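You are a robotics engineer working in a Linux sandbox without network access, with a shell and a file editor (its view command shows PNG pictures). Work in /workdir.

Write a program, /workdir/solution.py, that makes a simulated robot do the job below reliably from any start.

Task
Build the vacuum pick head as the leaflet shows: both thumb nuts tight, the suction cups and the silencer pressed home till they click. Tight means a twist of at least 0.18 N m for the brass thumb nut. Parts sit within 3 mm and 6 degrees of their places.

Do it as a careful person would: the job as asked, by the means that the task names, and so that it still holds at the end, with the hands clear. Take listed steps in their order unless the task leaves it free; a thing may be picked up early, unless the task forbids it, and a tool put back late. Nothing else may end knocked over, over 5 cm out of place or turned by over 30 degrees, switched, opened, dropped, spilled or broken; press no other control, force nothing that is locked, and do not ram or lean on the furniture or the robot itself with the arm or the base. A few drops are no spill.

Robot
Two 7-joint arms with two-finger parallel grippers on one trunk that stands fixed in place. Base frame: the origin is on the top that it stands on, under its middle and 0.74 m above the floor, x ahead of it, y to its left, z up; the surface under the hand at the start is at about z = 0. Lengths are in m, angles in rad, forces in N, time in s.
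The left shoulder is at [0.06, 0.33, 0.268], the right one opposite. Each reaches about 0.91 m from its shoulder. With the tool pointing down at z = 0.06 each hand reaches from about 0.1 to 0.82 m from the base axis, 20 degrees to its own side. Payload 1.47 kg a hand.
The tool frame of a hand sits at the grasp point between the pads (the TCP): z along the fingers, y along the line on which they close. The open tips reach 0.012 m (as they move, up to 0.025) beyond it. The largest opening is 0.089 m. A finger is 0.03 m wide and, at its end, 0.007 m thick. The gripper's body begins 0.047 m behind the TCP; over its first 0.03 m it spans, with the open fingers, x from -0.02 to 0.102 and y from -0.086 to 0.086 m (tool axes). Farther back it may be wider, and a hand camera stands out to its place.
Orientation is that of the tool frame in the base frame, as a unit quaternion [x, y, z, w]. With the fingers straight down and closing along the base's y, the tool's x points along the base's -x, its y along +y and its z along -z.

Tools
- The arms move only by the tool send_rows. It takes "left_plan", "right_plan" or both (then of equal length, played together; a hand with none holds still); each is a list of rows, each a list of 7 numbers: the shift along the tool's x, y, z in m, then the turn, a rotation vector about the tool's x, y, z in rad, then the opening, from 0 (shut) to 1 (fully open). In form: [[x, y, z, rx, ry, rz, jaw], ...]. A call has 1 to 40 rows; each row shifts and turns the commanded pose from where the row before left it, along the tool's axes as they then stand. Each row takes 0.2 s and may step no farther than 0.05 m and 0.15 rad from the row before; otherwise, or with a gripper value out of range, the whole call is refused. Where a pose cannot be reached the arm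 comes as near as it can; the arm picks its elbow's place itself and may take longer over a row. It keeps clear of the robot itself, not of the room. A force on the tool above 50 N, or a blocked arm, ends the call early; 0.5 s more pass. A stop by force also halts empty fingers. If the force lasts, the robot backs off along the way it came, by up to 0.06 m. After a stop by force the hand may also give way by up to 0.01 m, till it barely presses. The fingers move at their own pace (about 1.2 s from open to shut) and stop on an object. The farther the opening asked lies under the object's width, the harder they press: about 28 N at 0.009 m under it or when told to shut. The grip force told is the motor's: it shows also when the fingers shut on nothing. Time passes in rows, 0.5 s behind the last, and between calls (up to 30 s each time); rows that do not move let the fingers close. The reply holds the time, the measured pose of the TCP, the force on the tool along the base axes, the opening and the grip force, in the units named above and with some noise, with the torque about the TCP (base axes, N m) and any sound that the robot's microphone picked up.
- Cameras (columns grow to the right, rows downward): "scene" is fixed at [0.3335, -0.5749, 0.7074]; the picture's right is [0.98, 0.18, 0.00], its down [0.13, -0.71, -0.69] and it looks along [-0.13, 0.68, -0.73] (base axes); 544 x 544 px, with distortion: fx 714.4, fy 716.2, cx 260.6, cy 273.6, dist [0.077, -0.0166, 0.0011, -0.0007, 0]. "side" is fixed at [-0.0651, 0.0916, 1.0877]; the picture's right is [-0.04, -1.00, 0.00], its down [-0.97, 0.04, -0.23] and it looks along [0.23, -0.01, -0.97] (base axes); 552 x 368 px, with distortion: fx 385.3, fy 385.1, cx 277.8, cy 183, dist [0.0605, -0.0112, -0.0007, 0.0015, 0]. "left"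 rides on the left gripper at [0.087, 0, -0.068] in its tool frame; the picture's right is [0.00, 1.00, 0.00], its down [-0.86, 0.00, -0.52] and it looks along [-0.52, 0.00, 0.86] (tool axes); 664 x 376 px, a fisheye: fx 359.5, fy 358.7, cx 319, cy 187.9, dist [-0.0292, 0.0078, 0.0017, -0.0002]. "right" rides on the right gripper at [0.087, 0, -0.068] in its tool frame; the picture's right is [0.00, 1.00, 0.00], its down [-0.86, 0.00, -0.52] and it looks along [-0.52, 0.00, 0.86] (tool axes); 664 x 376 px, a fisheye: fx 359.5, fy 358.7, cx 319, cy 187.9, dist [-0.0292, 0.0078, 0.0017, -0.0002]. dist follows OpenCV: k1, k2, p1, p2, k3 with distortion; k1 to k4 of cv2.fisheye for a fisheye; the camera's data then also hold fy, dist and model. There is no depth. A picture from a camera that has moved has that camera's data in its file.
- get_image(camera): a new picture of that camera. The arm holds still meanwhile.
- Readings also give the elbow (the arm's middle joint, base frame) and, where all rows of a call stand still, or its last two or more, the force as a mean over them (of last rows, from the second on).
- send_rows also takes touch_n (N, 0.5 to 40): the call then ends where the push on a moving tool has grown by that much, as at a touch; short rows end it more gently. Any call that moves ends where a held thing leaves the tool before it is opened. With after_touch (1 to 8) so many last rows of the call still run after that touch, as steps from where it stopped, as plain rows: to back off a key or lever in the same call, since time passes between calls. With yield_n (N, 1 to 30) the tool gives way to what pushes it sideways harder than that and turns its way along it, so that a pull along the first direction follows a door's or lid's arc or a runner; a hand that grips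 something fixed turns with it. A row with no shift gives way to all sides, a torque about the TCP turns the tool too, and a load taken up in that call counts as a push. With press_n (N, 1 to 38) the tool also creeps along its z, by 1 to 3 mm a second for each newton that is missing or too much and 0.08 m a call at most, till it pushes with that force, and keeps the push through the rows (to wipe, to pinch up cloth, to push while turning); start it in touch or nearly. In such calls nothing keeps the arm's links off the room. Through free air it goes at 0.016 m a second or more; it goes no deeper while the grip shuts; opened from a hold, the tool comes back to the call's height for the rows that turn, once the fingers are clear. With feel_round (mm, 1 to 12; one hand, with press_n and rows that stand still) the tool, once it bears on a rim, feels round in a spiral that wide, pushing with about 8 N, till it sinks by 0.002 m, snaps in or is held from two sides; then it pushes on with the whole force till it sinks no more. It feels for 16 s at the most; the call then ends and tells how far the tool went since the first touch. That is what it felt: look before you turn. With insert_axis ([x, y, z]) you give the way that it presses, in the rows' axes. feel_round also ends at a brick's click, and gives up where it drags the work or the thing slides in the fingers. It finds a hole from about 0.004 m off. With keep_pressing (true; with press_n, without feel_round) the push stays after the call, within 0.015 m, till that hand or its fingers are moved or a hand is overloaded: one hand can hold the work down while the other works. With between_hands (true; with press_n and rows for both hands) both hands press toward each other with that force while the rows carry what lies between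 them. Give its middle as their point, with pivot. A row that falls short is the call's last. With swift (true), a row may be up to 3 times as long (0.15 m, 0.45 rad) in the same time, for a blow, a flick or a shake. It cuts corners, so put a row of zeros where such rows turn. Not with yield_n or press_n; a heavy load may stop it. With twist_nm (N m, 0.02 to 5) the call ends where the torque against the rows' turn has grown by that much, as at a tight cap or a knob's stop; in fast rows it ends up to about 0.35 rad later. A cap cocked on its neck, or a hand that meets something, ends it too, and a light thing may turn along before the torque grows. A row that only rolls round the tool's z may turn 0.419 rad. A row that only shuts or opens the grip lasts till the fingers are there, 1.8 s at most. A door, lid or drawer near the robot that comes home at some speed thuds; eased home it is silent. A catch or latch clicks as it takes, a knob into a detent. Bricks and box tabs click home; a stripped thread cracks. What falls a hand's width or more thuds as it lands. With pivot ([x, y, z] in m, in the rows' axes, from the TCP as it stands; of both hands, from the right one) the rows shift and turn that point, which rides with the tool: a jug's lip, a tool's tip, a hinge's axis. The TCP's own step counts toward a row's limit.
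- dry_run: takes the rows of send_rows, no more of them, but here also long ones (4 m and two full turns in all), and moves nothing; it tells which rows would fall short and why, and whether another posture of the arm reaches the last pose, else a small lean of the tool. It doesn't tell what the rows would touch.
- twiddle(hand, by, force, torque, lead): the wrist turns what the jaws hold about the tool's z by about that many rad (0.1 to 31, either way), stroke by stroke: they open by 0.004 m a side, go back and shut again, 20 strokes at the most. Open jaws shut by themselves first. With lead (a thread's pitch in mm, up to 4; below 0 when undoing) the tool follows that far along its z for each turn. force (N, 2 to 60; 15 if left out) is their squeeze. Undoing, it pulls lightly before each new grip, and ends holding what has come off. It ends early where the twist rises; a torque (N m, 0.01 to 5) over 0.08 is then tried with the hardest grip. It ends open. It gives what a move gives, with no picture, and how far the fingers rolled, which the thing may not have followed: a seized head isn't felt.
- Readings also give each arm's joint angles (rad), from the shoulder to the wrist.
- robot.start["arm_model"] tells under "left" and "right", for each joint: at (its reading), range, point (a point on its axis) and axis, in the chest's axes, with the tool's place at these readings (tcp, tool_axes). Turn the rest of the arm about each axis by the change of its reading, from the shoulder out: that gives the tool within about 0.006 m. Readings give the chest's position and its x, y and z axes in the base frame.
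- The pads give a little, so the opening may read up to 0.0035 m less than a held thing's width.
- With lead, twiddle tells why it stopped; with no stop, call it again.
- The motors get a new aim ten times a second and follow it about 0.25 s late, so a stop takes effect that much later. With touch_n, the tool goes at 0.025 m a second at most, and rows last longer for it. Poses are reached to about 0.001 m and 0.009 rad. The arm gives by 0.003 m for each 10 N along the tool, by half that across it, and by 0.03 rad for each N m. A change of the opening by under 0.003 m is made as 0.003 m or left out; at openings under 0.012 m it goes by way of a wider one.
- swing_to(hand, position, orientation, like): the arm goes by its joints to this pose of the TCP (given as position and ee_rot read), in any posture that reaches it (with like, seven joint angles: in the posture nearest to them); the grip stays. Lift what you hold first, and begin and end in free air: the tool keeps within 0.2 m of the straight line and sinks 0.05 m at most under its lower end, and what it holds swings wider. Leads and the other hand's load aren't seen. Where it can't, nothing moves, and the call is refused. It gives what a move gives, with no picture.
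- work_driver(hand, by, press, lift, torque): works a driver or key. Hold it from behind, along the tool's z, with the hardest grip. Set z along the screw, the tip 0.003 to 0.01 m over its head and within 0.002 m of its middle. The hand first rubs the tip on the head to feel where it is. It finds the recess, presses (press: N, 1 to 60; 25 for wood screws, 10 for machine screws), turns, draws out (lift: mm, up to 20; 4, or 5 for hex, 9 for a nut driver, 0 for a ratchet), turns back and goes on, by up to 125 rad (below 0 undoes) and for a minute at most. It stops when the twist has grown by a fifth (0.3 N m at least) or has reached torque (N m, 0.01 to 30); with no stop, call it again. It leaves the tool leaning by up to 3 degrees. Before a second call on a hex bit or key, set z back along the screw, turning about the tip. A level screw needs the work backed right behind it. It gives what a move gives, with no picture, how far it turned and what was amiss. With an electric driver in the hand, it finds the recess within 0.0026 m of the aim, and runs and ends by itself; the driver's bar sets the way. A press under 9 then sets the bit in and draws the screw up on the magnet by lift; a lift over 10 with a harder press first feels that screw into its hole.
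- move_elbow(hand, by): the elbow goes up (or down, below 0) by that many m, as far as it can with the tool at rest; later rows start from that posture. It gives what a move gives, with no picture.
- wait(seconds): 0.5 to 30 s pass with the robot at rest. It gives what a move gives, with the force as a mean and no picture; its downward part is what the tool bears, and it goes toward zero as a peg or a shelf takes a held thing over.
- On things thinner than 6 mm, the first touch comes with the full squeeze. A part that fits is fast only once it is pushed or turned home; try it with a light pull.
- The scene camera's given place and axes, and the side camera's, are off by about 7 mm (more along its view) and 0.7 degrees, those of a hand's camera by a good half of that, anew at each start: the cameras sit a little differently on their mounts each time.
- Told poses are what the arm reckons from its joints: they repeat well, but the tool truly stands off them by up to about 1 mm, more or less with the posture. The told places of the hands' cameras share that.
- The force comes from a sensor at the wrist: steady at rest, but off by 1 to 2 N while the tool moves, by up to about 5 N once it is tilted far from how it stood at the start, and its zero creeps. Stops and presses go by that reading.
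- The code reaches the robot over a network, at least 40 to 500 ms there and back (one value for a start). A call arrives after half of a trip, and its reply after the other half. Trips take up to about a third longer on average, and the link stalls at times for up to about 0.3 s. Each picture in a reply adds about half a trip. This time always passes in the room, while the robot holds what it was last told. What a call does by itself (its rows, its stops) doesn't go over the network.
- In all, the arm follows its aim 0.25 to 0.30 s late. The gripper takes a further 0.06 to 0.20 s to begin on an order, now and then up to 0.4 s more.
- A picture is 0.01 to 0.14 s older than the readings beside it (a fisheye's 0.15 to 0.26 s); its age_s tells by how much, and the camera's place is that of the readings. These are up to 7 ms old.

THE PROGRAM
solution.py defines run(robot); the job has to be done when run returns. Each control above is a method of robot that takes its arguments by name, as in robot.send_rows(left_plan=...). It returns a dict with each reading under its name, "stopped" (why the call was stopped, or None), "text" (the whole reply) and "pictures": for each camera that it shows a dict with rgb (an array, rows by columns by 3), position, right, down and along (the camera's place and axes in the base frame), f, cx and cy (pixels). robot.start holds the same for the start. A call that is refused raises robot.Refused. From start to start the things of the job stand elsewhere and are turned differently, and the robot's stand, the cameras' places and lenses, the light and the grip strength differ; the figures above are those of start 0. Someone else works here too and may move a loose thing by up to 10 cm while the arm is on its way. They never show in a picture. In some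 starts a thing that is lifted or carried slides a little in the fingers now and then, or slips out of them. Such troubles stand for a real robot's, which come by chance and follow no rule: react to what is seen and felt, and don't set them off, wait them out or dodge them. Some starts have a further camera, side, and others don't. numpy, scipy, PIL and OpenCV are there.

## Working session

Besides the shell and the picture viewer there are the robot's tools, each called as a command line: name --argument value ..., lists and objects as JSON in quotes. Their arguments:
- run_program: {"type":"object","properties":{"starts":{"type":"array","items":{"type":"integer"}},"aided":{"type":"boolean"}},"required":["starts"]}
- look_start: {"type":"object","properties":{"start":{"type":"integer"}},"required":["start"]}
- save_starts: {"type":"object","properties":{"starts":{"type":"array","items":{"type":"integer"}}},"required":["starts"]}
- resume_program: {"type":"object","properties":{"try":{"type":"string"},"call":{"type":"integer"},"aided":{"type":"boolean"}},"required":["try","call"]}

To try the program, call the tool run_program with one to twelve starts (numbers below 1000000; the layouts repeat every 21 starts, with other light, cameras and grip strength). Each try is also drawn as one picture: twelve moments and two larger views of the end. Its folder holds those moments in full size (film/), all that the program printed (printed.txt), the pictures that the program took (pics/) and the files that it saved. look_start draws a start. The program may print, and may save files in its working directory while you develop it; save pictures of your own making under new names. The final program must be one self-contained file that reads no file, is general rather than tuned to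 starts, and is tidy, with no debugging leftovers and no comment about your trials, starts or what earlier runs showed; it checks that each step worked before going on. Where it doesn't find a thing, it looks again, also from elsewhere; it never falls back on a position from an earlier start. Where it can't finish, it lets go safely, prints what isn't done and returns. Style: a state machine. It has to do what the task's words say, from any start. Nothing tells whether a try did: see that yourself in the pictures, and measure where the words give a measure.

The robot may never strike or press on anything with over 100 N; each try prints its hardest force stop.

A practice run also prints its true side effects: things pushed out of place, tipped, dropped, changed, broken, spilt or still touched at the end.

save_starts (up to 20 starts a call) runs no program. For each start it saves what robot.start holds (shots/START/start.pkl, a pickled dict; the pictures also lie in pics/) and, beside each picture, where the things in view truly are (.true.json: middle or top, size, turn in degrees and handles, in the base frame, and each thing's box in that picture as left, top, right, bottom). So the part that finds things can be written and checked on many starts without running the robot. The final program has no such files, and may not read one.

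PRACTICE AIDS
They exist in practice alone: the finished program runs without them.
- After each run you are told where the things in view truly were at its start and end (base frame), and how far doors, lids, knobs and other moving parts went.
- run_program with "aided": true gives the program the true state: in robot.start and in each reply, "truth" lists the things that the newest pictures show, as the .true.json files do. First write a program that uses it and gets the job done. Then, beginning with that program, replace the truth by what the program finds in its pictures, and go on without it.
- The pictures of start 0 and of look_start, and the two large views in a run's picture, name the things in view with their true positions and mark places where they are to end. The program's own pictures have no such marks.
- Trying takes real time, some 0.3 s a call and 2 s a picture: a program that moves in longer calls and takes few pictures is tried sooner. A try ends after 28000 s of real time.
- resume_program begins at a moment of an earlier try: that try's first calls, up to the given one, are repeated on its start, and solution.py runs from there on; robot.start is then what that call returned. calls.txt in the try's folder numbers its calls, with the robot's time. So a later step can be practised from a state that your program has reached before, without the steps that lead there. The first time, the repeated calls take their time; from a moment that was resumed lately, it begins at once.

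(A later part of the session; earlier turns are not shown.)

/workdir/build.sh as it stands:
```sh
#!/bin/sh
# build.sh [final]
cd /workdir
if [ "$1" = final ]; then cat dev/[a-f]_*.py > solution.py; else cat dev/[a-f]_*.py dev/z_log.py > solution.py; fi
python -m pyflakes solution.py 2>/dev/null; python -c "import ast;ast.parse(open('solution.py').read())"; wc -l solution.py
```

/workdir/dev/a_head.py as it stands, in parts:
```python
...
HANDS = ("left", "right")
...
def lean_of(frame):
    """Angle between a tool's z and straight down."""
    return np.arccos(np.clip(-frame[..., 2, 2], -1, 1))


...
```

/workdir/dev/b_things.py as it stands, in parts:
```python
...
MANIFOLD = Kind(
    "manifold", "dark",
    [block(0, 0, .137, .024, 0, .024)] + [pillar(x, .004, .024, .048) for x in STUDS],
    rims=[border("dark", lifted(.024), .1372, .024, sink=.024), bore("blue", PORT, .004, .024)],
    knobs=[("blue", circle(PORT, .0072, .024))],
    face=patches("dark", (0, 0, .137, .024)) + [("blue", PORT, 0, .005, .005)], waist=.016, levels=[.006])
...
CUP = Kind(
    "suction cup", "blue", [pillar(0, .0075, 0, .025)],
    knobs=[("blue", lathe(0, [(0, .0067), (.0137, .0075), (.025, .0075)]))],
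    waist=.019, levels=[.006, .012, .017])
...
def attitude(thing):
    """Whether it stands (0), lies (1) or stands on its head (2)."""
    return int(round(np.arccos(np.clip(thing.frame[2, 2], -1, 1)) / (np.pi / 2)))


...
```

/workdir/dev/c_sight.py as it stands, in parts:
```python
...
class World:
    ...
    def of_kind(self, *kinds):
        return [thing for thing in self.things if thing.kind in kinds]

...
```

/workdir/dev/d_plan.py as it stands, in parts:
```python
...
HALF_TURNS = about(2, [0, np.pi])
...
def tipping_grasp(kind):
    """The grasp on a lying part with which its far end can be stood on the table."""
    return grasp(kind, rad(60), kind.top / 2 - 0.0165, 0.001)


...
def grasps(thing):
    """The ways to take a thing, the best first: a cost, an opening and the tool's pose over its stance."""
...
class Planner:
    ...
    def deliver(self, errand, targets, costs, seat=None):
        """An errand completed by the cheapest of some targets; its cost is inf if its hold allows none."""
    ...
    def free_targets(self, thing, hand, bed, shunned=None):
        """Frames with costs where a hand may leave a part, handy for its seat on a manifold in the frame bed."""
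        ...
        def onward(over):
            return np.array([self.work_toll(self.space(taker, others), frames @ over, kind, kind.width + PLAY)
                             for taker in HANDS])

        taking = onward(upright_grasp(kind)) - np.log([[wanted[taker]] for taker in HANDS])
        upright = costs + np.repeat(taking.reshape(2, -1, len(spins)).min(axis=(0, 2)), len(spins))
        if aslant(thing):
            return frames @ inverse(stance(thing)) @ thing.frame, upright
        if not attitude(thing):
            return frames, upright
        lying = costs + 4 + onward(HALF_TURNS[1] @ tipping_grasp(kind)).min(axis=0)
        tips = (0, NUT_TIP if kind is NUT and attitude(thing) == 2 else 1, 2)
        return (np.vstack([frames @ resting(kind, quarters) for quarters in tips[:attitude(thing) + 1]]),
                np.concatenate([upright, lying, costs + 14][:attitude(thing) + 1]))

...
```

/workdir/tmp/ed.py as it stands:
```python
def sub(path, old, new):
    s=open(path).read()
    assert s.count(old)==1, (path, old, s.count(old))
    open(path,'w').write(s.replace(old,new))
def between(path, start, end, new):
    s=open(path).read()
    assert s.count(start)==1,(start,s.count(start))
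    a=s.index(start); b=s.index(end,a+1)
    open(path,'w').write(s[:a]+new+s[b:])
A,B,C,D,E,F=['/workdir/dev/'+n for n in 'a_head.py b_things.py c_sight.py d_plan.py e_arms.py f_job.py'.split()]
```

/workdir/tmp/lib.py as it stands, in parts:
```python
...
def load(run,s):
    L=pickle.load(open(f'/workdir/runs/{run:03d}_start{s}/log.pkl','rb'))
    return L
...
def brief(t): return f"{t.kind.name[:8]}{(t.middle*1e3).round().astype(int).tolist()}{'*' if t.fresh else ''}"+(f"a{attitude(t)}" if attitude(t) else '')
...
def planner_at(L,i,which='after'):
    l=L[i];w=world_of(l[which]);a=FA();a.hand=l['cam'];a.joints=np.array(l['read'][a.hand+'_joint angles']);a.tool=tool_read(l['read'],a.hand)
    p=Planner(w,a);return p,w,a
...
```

```bash
cd /workdir/tmp && export OMP_NUM_THREADS=1 && cat > t69.py <<'EOF'
from lib import *
L=load(26,32)
for i in (12,14,26):
    p,w,a=planner_at(L,i)
    t=[t for t in w.of_kind(CUP) if attitude(t)][0];m=w.of_kind(MANIFOLD)[0]
    print(i,brief(t),brief(m),[brief(x) for x in w.things if np.linalg.norm(x.middle-t.middle)<.25])
    for hand in HANDS:
        T,c=p.free_targets(t,hand,m.frame,m);n=len(T)//2
        print(hand,'upright',np.round(c[:n].min(initial=99),1),'lying',np.round(c[n:].min(initial=99),1), T[:n:24,:2,3].round(2).tolist())
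        for cost,opening,over in grasps(t):
            if lean_of(over)<.9 or opening<.03: continue
            picks=p.picks(t,hand,opening,over)
            for e in picks:
                d=p.deliver(e,T[:n],c[:n])
                print('   ',round(cost,1),np.degrees(lean_of(over)).round(),over[:3,3].round(3),'pick',round(e.cost,1),'total',round(d.cost,1))
EOF
python t69.py
```

```text
12 suction [460, -20, 8]*a1 manifold[159, 236, 12] ['suction [224, -6, 28]', 'peg boar[231, -111, 8]', 'thumb nu[309, 106, 8]*', 'suction [460, -20, 8]*a1', 'suction [346, 60, 12]*']
left upright 13.9 lying 11.5 [[0.46, -0.02], [0.42, -0.08], [0.5, -0.08], [0.4, 0.02], [0.36, -0.04], [0.36, -0.12], [0.42, -0.16]]
    0.0 60.0 [-0.017  0.     0.026] pick 0.6 total 14.9
    2.1 60.0 [-0.01   0.     0.026] pick 0.6 total inf
right upright 13.9 lying 11.5 [[0.46, -0.02], [0.42, -0.08], [0.5, -0.08], [0.4, 0.02], [0.36, -0.04], [0.46, -0.14], [0.36, -0.12]]
    0.0 60.0 [-0.017  0.     0.026] pick 1.5 total 16.9
    2.1 60.0 [-0.01   0.     0.026] pick 1.6 total inf
14 suction [461, -60, 8]*a1 manifold[159, 236, 12] ['suction [224, -6, 28]', 'peg boar[231, -111, 8]', 'thumb nu[310, 106, 8]*', 'suction [461, -60, 8]*a1', 'suction [347, 60, 12]*']
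left upright 13.9 lying 11.5 [[0.46, -0.06], [0.42, 0.0], [0.42, -0.12], [0.38, -0.06], [0.5, 0.0], [0.34, 0.0], [0.34, -0.12]]
    0.0 60.0 [-0.017  0.     0.026] pick 0.6 total 14.9
    2.1 60.0 [-0.01   0.     0.026] pick 0.6 total inf
right upright 13.9 lying 11.5 [[0.46, -0.06], [0.5, -0.12], [0.42, 0.0], [0.42, -0.12], [0.38, -0.06], [0.5, 0.0], [0.46, -0.18]]
    0.0 60.0 [-0.017  0.     0.026] pick 2.3 total 17.7
    2.1 60.0 [-0.01   0.     0.026] pick 2.4 total inf
26 suction [420, -59, 8]*a1 manifold[160, 235, 12]* ['suction [224, -6, 28]', 'peg boar[231, -111, 8]', 'thumb nu[309, 106, 8]*', 'suction [420, -59, 8]*a1', 'suction [346, 60, 12]*']
left upright 13.9 lying 11.4 [[0.42, -0.06], [0.46, 0.0], [0.38, 0.0], [0.48, -0.1], [0.36, -0.1], [0.42, -0.14], [0.32, -0.04]]
    0.0 60.0 [-0.017  0.     0.026] pick 0.5 total 14.7
    2.1 60.0 [-0.01   0.     0.026] pick 0.5 total inf
right upright 13.9 lying 11.4 [[0.42, -0.06], [0.46, 0.0], [0.38, 0.0], [0.48, -0.1], [0.36, -0.1], [0.42, -0.14], [0.32, -0.04]]
```

```bash
cd /workdir/tmp && export OMP_NUM_THREADS=1 && cat > e9.py <<'EOF'
from ed import *
sub(D,"lying = costs + 4 + onward(HALF_TURNS[1] @ tipping_grasp(kind)).min(axis=0)","lying = upright + 4 + onward(HALF_TURNS[1] @ tipping_grasp(kind)).min(axis=0)")
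sub(D,"np.concatenate([upright, lying, costs + 14][:attitude(thing) + 1]))","np.concatenate([upright, lying, upright + 14][:attitude(thing) + 1]))")
EOF
python e9.py && python t69.py | head -8; cd ..; cat tmp/t21.py; for m in "suction cup:1" "thumb nut:2" "silencer:1"; do MOD="$m" python tmp/t21.py tmp/m.png 0 5 2>&1 | tail -5 | cut -c1-600; done
```

```text
12 suction [460, -20, 8]*a1 manifold[159, 236, 12] ['suction [224, -6, 28]', 'peg boar[231, -111, 8]', 'thumb nu[309, 106, 8]*', 'suction [460, -20, 8]*a1', 'suction [346, 60, 12]*']
left upright 13.9 lying 18.4 [[0.46, -0.02], [0.42, -0.08], [0.5, -0.08], [0.4, 0.02], [0.36, -0.04], [0.36, -0.12], [0.42, -0.16]]
    0.0 60.0 [-0.017  0.     0.026] pick 0.6 total 14.9
    2.1 60.0 [-0.01   0.     0.026] pick 0.6 total inf
right upright 13.9 lying 18.4 [[0.46, -0.02], [0.42, -0.08], [0.5, -0.08], [0.4, 0.02], [0.36, -0.04], [0.46, -0.14], [0.36, -0.12]]
    0.0 60.0 [-0.017  0.     0.026] pick 1.5 total 16.9
    2.1 60.0 [-0.01   0.     0.026] pick 1.6 total inf
14 suction [461, -60, 8]*a1 manifold[159, 236, 12] ['suction [224, -6, 28]', 'peg boar[231, -111, 8]', 'thumb nu[310, 106, 8]*', 'suction [461, -60, 8]*a1', 'suction [347, 60, 12]*']
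exec(open('tmp/lib.py').read())
W={**pickle.load(open('tmp/w0.pkl','rb')),**pickle.load(open('tmp/w1.pkl','rb'))}
K={k.name:k for k in NAMES.values()}
class A: pass
def MOD(w):
    m=os.environ.get('MOD')
    if m:
        k,q=K[m.split(':')[0]],int(m.split(':')[1]);t=w.of_kind(k)[0];t.frame=flat(*t.middle[:2],1.0)@resting(k,q)
def world_of(s):
    w=World.__new__(World);w.edges=W[s]['edges'];w.missing=[];w.lost_at={};w.things=[Thing(K[n],f,d) for n,f,d in W[s]['things']];return w
def drawmap(w,title,marks=()):
    S=370;im=np.full((330,660,3),(70,110,70),np.uint8);P=lambda p:(int(330-p[1]*S),int(250-p[0]*S))
    yy,xx=np.mgrid[:330,:660];im[w.inland(np.dstack([(250-yy)/S,(330-xx)/S]))<0]=40
    for y in(0.33,-0.33): cv2.circle(im,P((0.06,y)),int(0.063*S),(230,230,230),-1)
    col={FILTER:(200,230,240),GASKET:(0,0,255),PLATE:(160,160,160),NUT:(0,140,200),CUP:(255,100,0),SILENCER:(0,255,255),EASEL:(255,200,255),BOARD:(255,255,255),REST:(200,200,100),MANIFOLD:(0,0,0)}
    for t in sorted(w.things,key=lambda t:t.middle[2]):
        for pl,(hx,hy,hz,c) in t.kind.solids[:3 if t.kind is REST else 1]:
            cv2.fillPoly(im,[np.array([P(p) for p in carry(t.frame@pl,[(hx,hy,0),(hx,-hy,0),(-hx,-hy,0),(-hx,hy,0)])])],col[t.kind])
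    for a,b,k in marks:
        cv2.arrowedLine(im,P(a[:3,3]),P(b[:3,3]),(255,0,255),1,tipLength=.05)
        if not k.round: cv2.polylines(im,[np.array([P(p) for p in carry(b,np.array([(1,1,0),(1,-1,0),(-1,-1,0),(-1,1,0)])*[k.half_length,k.width/2,0])])],True,col[k],2)
    cv2.putText(im,title,(5,15),0,.5,(255,255,255),1);return im
def sim(s,verbose=False):
    w=world_of(s);MOD(w);p=Planner(w,None);arms={h:A() for h in HANDS}
    for h,a in arms.items(): a.hand=h;a.tool=parked(h);a.joints=posture(h,a.tool)[0]
    a=p.arm=arms[W[s]['hand']];a.joints=np.array(W[s]['joints']);a.tool=arm_at(a.hand,a.joints)[0]
    out=[];sw=0;marks=[];t0=time.time();man=w.of_kind(MANIFOLD)[0];w0=world_of(s)
    def go(a,T,op,load=NO_LOAD,gone=()):
        nonlocal sw
        way=p.space(a.hand,w.without(*gone)).route(a.joints,T,op,load);sw+=len(way);a.joints=way[-1];a.tool=T
    try:
        for n in range(30):
            todo=[x for x in SEATS if x not in man.fitted]
            if not todo: break
            if not w.of_kind(todo[0].kind): out.append('NO '+todo[0].kind.name);man.fitted[todo[0]]=todo[0].place;continue
            t=time.time();e=p.next_errand(man,todo);t=time.time()-t
            if not e: raise Trouble('no errand')
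            if e.hold is None: out.append('DRAG '+e.thing.kind.name);e.thing.frame=e.target;continue
            if e.hand!=p.arm.hand: go(p.arm,parked(p.arm.hand),.03);p.arm=arms[e.hand]
            a=p.arm;go(a,withdrawn(e.pick),e.opening)
            go(a,withdrawn(e.place),e.thing.kind.width,place_beads(e.hold,e.thing.beads()),[e.thing])
            l=np.degrees(np.arcsin(e.pick[2,0]))
            out.append(f"{e.hand[0].upper()}{e.thing.kind.name.split()[-1][:3]}{'' if e.seat else '*'}{'' if abs(l)<3 else '@%.0f'%l}{'n' if e.opening-e.thing.kind.width<.01 else ''}"+(f":{e.cost:.0f}" if e.cost>4.5 else ''))
            if verbose: print(out[-1],e.cost,e.pick[:3,3].round(3),e.target[:3,3].round(3),round(t,2))
            if e.seat: w.things.remove(e.thing);man.fitted[e.seat]=e.seat.place;p.tried=[]
            else: marks.append((e.thing.frame,e.target,e.thing.kind));e.thing.frame=e.target;e.thing.frame=stance(e.thing) if aslant(e.thing) else flat(*e.thing.middle[:2],yaw_of(e.target@about(1,-np.pi/2)))@resting(NUT,1) if e.thing.kind is NUT and attitude(e.thing)==1 else e.target
    except Trouble as t: out.append('TROUBLE '+str(t))
    print(s%21,f'{time.time()-t0:.0f}s n={len(out)} sw={sw}',' '.join(out));return drawmap(w0,str(s%21),marks)
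if __name__=='__main__':
    S=[int(a)+21 for a in sys.argv[2:]];ims=[sim(s,len(S)==1) for s in S];mont(ims,sys.argv[1],3)
0 24s n=19 sw=42 Lman*@30 Lfil@-15 Lgas@-15 Lpla* Lpla Lnut Lnut*@45:6 Lnut Lcup@-15 Lcup@-30 Lcup@-15 Lcup*:7 Lcup*@60 Lcup DRAG suction cup Lcup*@-15:8 Lcup*@60 Lcup Lsil
5 18s n=15 sw=43 Rman* Rcup*@-30 Rfil@-15 Rgas Rpla Rnut Rnut*@-30 Rnut Rcup Rcup@-30 Lcup Lcup@-30 Lcup*@60 Lcup Lsil
0 28s n=19 sw=40 Lman*@30 Lfil@-15 Lgas@-15 Lpla* Lpla Lnut*@-30:9 Lnut*@60 Lnut Lnut*@45:6 Lnut Lcup@15 Lcup@-30 Lcup Lcup@-15 DRAG suction cup Lcup*@-15:7 Lcup*@60 Lcup Lsil
5 19s n=15 sw=44 Rman* Rcup*@-30 Rfil@-15 Rgas Rpla Rnut Rnut*@-30:9 Rnut*@60 Rnut Rcup Rcup@-30 Lcup Lcup@-30 Lcup Lsil
0 22s n=18 sw=41 Lman*@30 Lfil@-15 Lgas@-15 Lpla* Lpla Lnut Lnut*@45:6 Lnut Lcup@-15 Lcup@-30 Lcup Lcup@15 DRAG suction cup Lcup*@-15:8 Lcup*@60 Lcup Lsil*@60 Lsil
5 19s n=16 sw=44 Rman* Rcup*@-30 Rfil@-15 Rgas Rpla Rnut Rnut*@-30 Rnut Rcup Rcup@-30 Lcup Lcup@-30 Lcup Lsil*:6 Lsil*@60 Lsil
```

```bash
cd /workdir && export OMP_NUM_THREADS=1 && ./build.sh && P=0.3 python tmp/smoke.py 6 2>&1 | tail -8 | cut -c1-300; cat dev/[a-f]_*.py dev/x_drop.py dev/z_log.py > solution.py; cat dev/z_log.py
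```

```text
2319 solution.py
INSERT: the suction cup does not find its way in
CARRY: the suction cup is not in the fingers
CHOOSE: the suction cup does not show clearly
CHOOSE: the suction cup does not show clearly
INSERT: the suction cup does not find its way in
CARRY: the silencer is not in the fingers
The pick head is built.
6 calls 527


# ---- development logging (not part of the final program)
import pickle, time, traceback, base64
RESUME=''
def run(robot):
    log=[]; last={}; tr=open('trace.txt','w',buffering=1); cpu=[time.process_time()]
    def say(*a): print(f"{last.get('clock',0):7.1f}",*a,file=tr)
    def f3(v): return '['+' '.join(f'{x:.4f}' for x in v)+']'
    class R:
        Refused=robot.Refused; start=robot.start
        def __getattr__(s,n):
            def f(**k):
                r=getattr(robot,n)(**k)
                if 'left_position' in r: last.update({a:v for a,v in r.items() if a not in('pictures','truth','text')})
                h=k.get('hand') or k.get('camera') or ('left' if 'left_plan' in k else 'right')
                if n=='get_image':
                    p=dict(r['pictures'][h]); p['png']=cv2.imencode('.png',p.pop('rgb'))[1]
                    log.append(dict(cam=h,pic=p,read=dict(last),truth=r.get('truth'),before=snap())); say('  picture',len(log)-1)
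                elif n=='dry_run':
                    if 'every row is in reach' not in r['text']: say('  dry_run',r['text'][:300].replace('\n',' '))
                elif n!='wait':
                    o={a:b for a,b in k.items() if a in('touch_n','press_n','feel_round','twist_nm')}
                    ex={a:b for a,b in r.items() if not a.startswith(('left','right','chest','stopped')) and a not in('text','truth','pictures','clock','head pan, tilt')}
                    say('  ',n,h[0],len(k.get(h+'_plan',[])),o or '',f3(r[h+'_position']),r[h+'_force'],r[h+'_wrist_torque'],r[h+'_opening'],np.round(r[h+'_joint angles'],1).tolist(),(r['stopped'] or '')[:110],ex or '')
                    if n=='swing_to' and np.abs(np.array(r[h+'_joint angles'])-k['like']).max()>.2: say('  POSTURE OFF',np.round(k['like'],1))
                return r
            return f
    job=Job(R())
    def pack(t): return dict(kind=t.kind.name,frame=t.frame.copy(),seen_from=t.seen_from,fresh=t.fresh,fitted={SEATS.index(s):z.copy() for s,z in t.fitted.items()})
    def snap():
        w=job.world; e=job.errand
        if not w: return None
        return dict(things=[pack(t) for t in w.things],missing=[pack(t) for t in w.missing],edges=w.edges,held=pack(e.thing) if job.holding else None,hold=e.hold.copy() if job.holding else None,todo=len(job.todo),mounts={h:a.mount for h,a in job.arms.items()},tints={h:a.tint for h,a in job.arms.items()})
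    look=job.look
    def look2():
        look(); log[-1]['after']=snap()
    job.look=look2
    for st in State:
        if st is State.END: continue
        def wrap_state(fn,name):
            def g():
                say(name); t=time.process_time()
                if name=='RELEASE' and job.errand.seat: say('  off',job.errand.seat.name,np.round(1e3*(inverse(job.errand.place)@job.arm.tool)[:3,3],1).tolist())
                try: nxt=fn()
                except Exception as x:
                    say('TROUBLE',name,x); print(f"[{last.get('clock',0):.0f} p{len(log)-1}]",end=' ')
                    if not isinstance(x,(Trouble,robot.Refused)):
                        traceback.print_exc(file=tr); fr=traceback.extract_tb(x.__traceback__)[-1]; print('BUG',fr.name,fr.lineno,end=' '); job.troubles+=5
                    raise
                finally: cpu.append(time.process_time()-t)
                e=job.errand
                if name=='CHOOSE' and nxt in(State.APPROACH,State.GRASP,State.DRAG): say('  errand',e.hand,e.thing.kind.name,'att',attitude(e.thing),'->',e.seat.name if e.seat else 'aside' if e.hold is not None else 'DRAG',f'cost {e.cost:.1f} open {e.opening:.3f} lean {np.degrees(np.arcsin(e.pick[2,0])):.0f}',f3(e.pick[:3,3]),f3(e.target[:3,3]),f'cpu {cpu[-1]:.1f}')
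                return nxt
            return g
        setattr(job,st.name.lower(),wrap_state(getattr(job,st.name.lower()),st.name))
    if RESUME:
        sn=pickle.loads(base64.b64decode(RESUME));K={k.name:k for k in (*FLAT_KINDS,*PARTS)}
        def unpack(t): return Thing(K[t['kind']],t['frame'].copy(),t['seen_from'],t['fresh'],{SEATS[i]:lifted(z,SEATS[i].x) if np.ndim(z)==0 else z for i,z in t['fitted'].items()})
        def survey():
            w=job.world=World.__new__(World);w.things=[unpack(t) for t in sn['things']];w.missing=[unpack(t) for t in sn['missing']];w.edges=sn['edges'];w.lost_at={}
            job.todo=SEATS[len(SEATS)-sn['todo']:len(SEATS)-sn['todo']+sn['n']];job.arm=job.arms[sn['hand']];job.planner=Planner(w,job.arm)
            for h,a in job.arms.items(): a.mount,a.tint=sn['mounts'][h],sn['tints'][h]
            job.arm.send([np.zeros(6)]);job.arm.swing(job.arm.joints,job.arm.tool);job.look();exec(sn['code'],globals(),dict(job=job,say=say));return State.CHOOSE
        job.survey=survey
    try: job.run()
    except Exception: traceback.print_exc(limit=-4,file=tr); print(traceback.format_exc(limit=-3))
    print(f"clock {last.get('clock')} pictures {len(log)} cpu {sum(cpu[1:]):.0f}")
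    pickle.dump(log,open('log.pkl','wb'))
```

run_program --starts '[32,31]' --aided true

```text
start 32: the program ran to its end; ended at 1428 s after 708 calls; force stops 0; side effects: none; picture: runs/027_start32/film.png
truly, at the start (base frame, m): sintered filter middle [0.028, 0.161, 0.007], turned -107.0 degrees; hard gasket middle [0.039, 0.569, 0.016], turned -80.0 degrees; cup plate middle [0.145, 0.562, 0.024], turned 88.0 degrees; brass thumb nut middle [0.079, 0.053, 0.008], turned -105.0 degrees; brass thumb nut middle [0.308, 0.106, 0.008], turned -174.0 degrees; suction cup middle [0.077, 0.051, 0.028], turned -140.0 degrees; suction cup middle [0.083, -0.047, 0.012], turned 33.0 degrees; suction cup middle [0.301, -0.084, 0.012], turned 148.0 degrees; suction cup middle [0.223, -0.006, 0.028], turned 72.0 degrees; suction cup middle [0.346, 0.06, 0.012], turned 155.0 degrees; plug-in silencer middle [0.165, -0.17, 0.02], turned -126.0 degrees; pick head leaflet middle [0.507, 0.345, 0.133], turned -103.0 degrees; peg board middle [0.23, -0.111, 0.011], turned -90.0 degrees; vacuum manifold middle [0.16, 0.234, 0.024], turned -90.0 degrees; plate rest middle [0.083, 0.577, 0.007], turned -80.0 degrees
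truly, at the end (base frame, m): sintered filter middle [0.028, 0.161, 0.007], turned -107.0 degrees; hard gasket middle [0.039, 0.569, 0.016], turned -80.0 degrees; cup plate middle [0.145, 0.562, 0.024], turned 88.0 degrees; brass thumb nut middle [0.079, 0.053, 0.008], turned -105.0 degrees; brass thumb nut middle [0.308, 0.106, 0.008], turned -174.0 degrees; suction cup middle [0.077, 0.051, 0.028], turned -140.0 degrees; suction cup middle [0.083, -0.047, 0.012], turned 33.0 degrees; suction cup middle [0.428, 0.079, 0.007], turned 25.0 degrees; suction cup middle [0.447, 0.058, 0.007], turned -177.0 degrees; suction cup middle [0.346, 0.06, 0.012], turned 155.0 degrees; plug-in silencer middle [0.165, -0.17, 0.02], turned -126.0 degrees
(0.25, 0.15) [-1. 52.]; (0.1, 0.15) [ 1. 21.]; (0.25, 0.075) [ 1. 45.]; (0.1, 0.075) [ 0. 15.]; (0.1, 0.11) [17. -3.]; (0.25, 0.11) [-1. 57.]; (0.25, 0.15) [-11.  13.]; (0.1, 0.15) [ 14. 100.]; (0.25, 0.075) [-12.  33.]; (0.1, 0.075) [ 1. 19.]; (0.1, 0.11) [ -1. -66.]; (0.25, 0.11) [-22. 148.]; (0.25, 0.15) [   8. -122.]; (0.1, 0.15) [ 1. 23.]; (0.25, 0.075) [-1. 56.]; (0.1, 0.075) [ 18. -16.]; (0.1, 0.11) [11. 93.]; (0.25, 0.11) [ -3. 127.]; Not done: suction cup 1 clicked home, suction cup 2 clicked home, suction cup 3 clicked home, suction cup 4 clicked home, suction cup 5 clicked home
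clock 1427.8 pictures 108 cpu 340

start 31: the program ran to its end; ended at 844 s after 512 calls; force stops 0; side effects: ph cup on the floor; ph cup on the floor; ph cup on the floor; ph cup on the floor; ph cup on the floor; picture: runs/027_start31/film.png
truly, at the start (base frame, m): sintered filter middle [0.204, 0.29, 0.007], turned 122.0 degrees; hard gasket middle [0.225, -0.583, 0.016], turned 91.0 degrees; cup plate middle [0.389, -0.561, 0.01], turned -78.0 degrees; brass thumb nut middle [0.289, -0.047, 0.008], turned 111.0 degrees; brass thumb nut middle [0.284, 0.062, 0.008], turned -112.0 degrees; suction cup middle [0.151, -0.197, 0.012], turned 169.0 degrees; suction cup middle [0.219, 0.103, 0.012], turned 7.0 degrees; suction cup middle [0.391, -0.172, 0.012], turned -4.0 degrees; suction cup middle [0.05, 0.124, 0.012], turned 39.0 degrees; suction cup middle [0.309, 0.145, 0.012], turned -96.0 degrees; plug-in silencer middle [0.061, 0.052, 0.02], turned -180.0 degrees; vacuum manifold middle [0.24, -0.234, 0.024], turned 90.0 degrees; peg board middle [0.15, 0.075, 0.011], turned 90.0 degrees
truly, at the end (base frame, m): sintered filter middle [0.204, 0.29, 0.007], turned 122.0 degrees; hard gasket middle [0.225, -0.583, 0.016], turned 91.0 degrees; cup plate middle [0.389, -0.561, 0.01], turned -78.0 degrees; brass thumb nut middle [0.289, -0.047, 0.008], turned 111.0 degrees; brass thumb nut middle [0.284, 0.062, 0.008], turned -112.0 degrees; suction cup middle [0.752, 0.049, -0.733], turned 61.0 degrees; suction cup middle [-0.491, 0.252, -0.733], turned -168.0 degrees; suction cup middle [1.047, 1.564, -0.733], turned 160.0 degrees; suction cup middle [0.363, -0.043, -0.733], turned -167.0 degrees; suction cup middle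 [0.671, 0.068, -0.733], turned -39.0 degrees; plug-in silencer middle [0.061, 0.052, 0.02], turned -180.0 degrees
(0.25, 0.15) None; (0.1, 0.15) None; (0.25, 0.075) None; (0.1, 0.075) [-5.  1.]; (0.1, 0.11) None; [788 p102] SEARCH: there is no free way for the arm
(0.25, 0.11) None; No suction cup is to be found.
Not done: suction cup 1 clicked home, suction cup 2 clicked home, suction cup 3 clicked home, suction cup 4 clicked home, suction cup 5 clicked home
clock 843.5 pictures 108 cpu 90
```

```bash
cd /workdir; cat tmp/t49.py; python tmp/t49.py 16 18 23 2>&1 | cut -c1-260 | tail -40
```

```text
# drops: kind, time since grasp, height
import sys,re,glob
for run in sys.argv[1:]:
  for d in sorted(glob.glob(f'/workdir/runs/{int(run):03d}_start*')):
    out=[];kind=None;tg=None;held=False;n=0;st=None
    for l in open(d+'/trace.txt'):
        w=l.split()
        try:t=float(w[0])
        except: continue
        if w[1]=='errand': kind=w[3][:4] if w[3]!='cup' else 'plate';zp=float(re.findall(r'\[([^\]]+)\]',l)[0].split()[2])
        if len(w)==2 and w[1].isupper():
            st=w[1]
            if st=='GRASP': held=False;tg=None
            if st in('RELEASE','SCREW','RECOVER') : held=False
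        if w[1] in('send_rows','swing_to'):
            m=re.search(r'\] ([\d.]+) \[',l[l.index(']'):]);op=float(m.group(1));z=float(re.findall(r'\[([^\]]+)\]',l)[0].split()[2])
            if st=='GRASP' and tg is None and w[3]=='1' and 'touch' not in l and prev_touch:
                tg=t;held=op>.008;w0=op;n+=held
                if not held: out.append(f'({kind} miss)')
            elif held and op<w0-.005:
                out.append(f'{kind}:{st[:3]}/{w[1][:2]} dt{t-tg:.1f} z{z:.2f} zp{zp:.3f}');held=False
            prev_touch='touch_n' in l
    print(d[-11:],n,'|',' ; '.join(out))
016_start14 18 | (gask miss) ; (gask miss)
016_start15 15 | 
016_start17 29 | gask:CAR/sw dt6.5 z0.33 zp0.038 ; plate:SET/se dt8.4 z0.05 zp0.023 ; plate:SET/se dt8.2 z0.04 zp0.023 ; plate:SET/se dt7.7 z0.08 zp0.023
016_start18 13 | 
016_start19 37 | thum:GRA/se dt1.6 z0.11 zp0.030
016_start20 20 | gask:CAR/sw dt3.5 z0.20 zp0.035 ; gask:CAR/sw dt3.3 z0.28 zp0.023 ; thum:GRA/se dt1.4 z0.12 zp0.032
/016_start3 5 | plate:GRA/se dt1.6 z0.14 zp0.064
/016_start6 13 | mani:GRA/se dt1.8 z0.11 zp0.031
/016_start7 15 | gask:CAR/sw dt3.4 z0.13 zp0.035
/016_start9 6 | gask:CAR/sw dt4.4 z0.13 zp0.035 ; gask:GRA/se dt1.6 z0.11 zp0.023 ; gask:INS/se dt9.0 z0.08 zp0.023
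18_start105 16 | 
18_start106 14 | 
18_start107 13 | mani:GRA/se dt1.8 z0.11 zp0.031
18_start108 12 | (thum miss)
18_start109 15 | thum:CAR/sw dt3.9 z0.16 zp0.032
18_start113 14 | mani:CAR/sw dt4.3 z0.12 zp0.032
18_start114 14 | (thum miss)
18_start116 17 | thum:GRA/se dt1.5 z0.11 zp0.032
18_start118 13 | 
18_start121 15 | 
18_start122 19 | sile:INS/se dt7.1 z0.08 zp0.044 ; sile:SET/se dt6.7 z0.07 zp0.068 ; sile:CAR/sw dt4.3 z0.13 zp0.025 ; sile:GRA/se dt1.5 z0.13 zp0.041
18_start124 14 | 
23_start131 13 | thum:SET/se dt6.1 z0.05 zp0.031 ; suct:CAR/sw dt4.7 z0.16 zp0.034
23_start132 12 | 
23_start133 13 | 
23_start135 14 | (thum miss)
23_start136 12 | 
23_start138 14 | 
23_start140 13 | 
23_start141 14 | plate:GRA/se dt1.7 z0.11 zp0.022
23_start143 13 | 
23_start144 13 | 
23_start145 15 | thum:SET/se dt7.0 z0.04 zp0.030
23_start146 2 | 
```

```bash
cd /workdir && ./build.sh
```

```text
2319 solution.py
```

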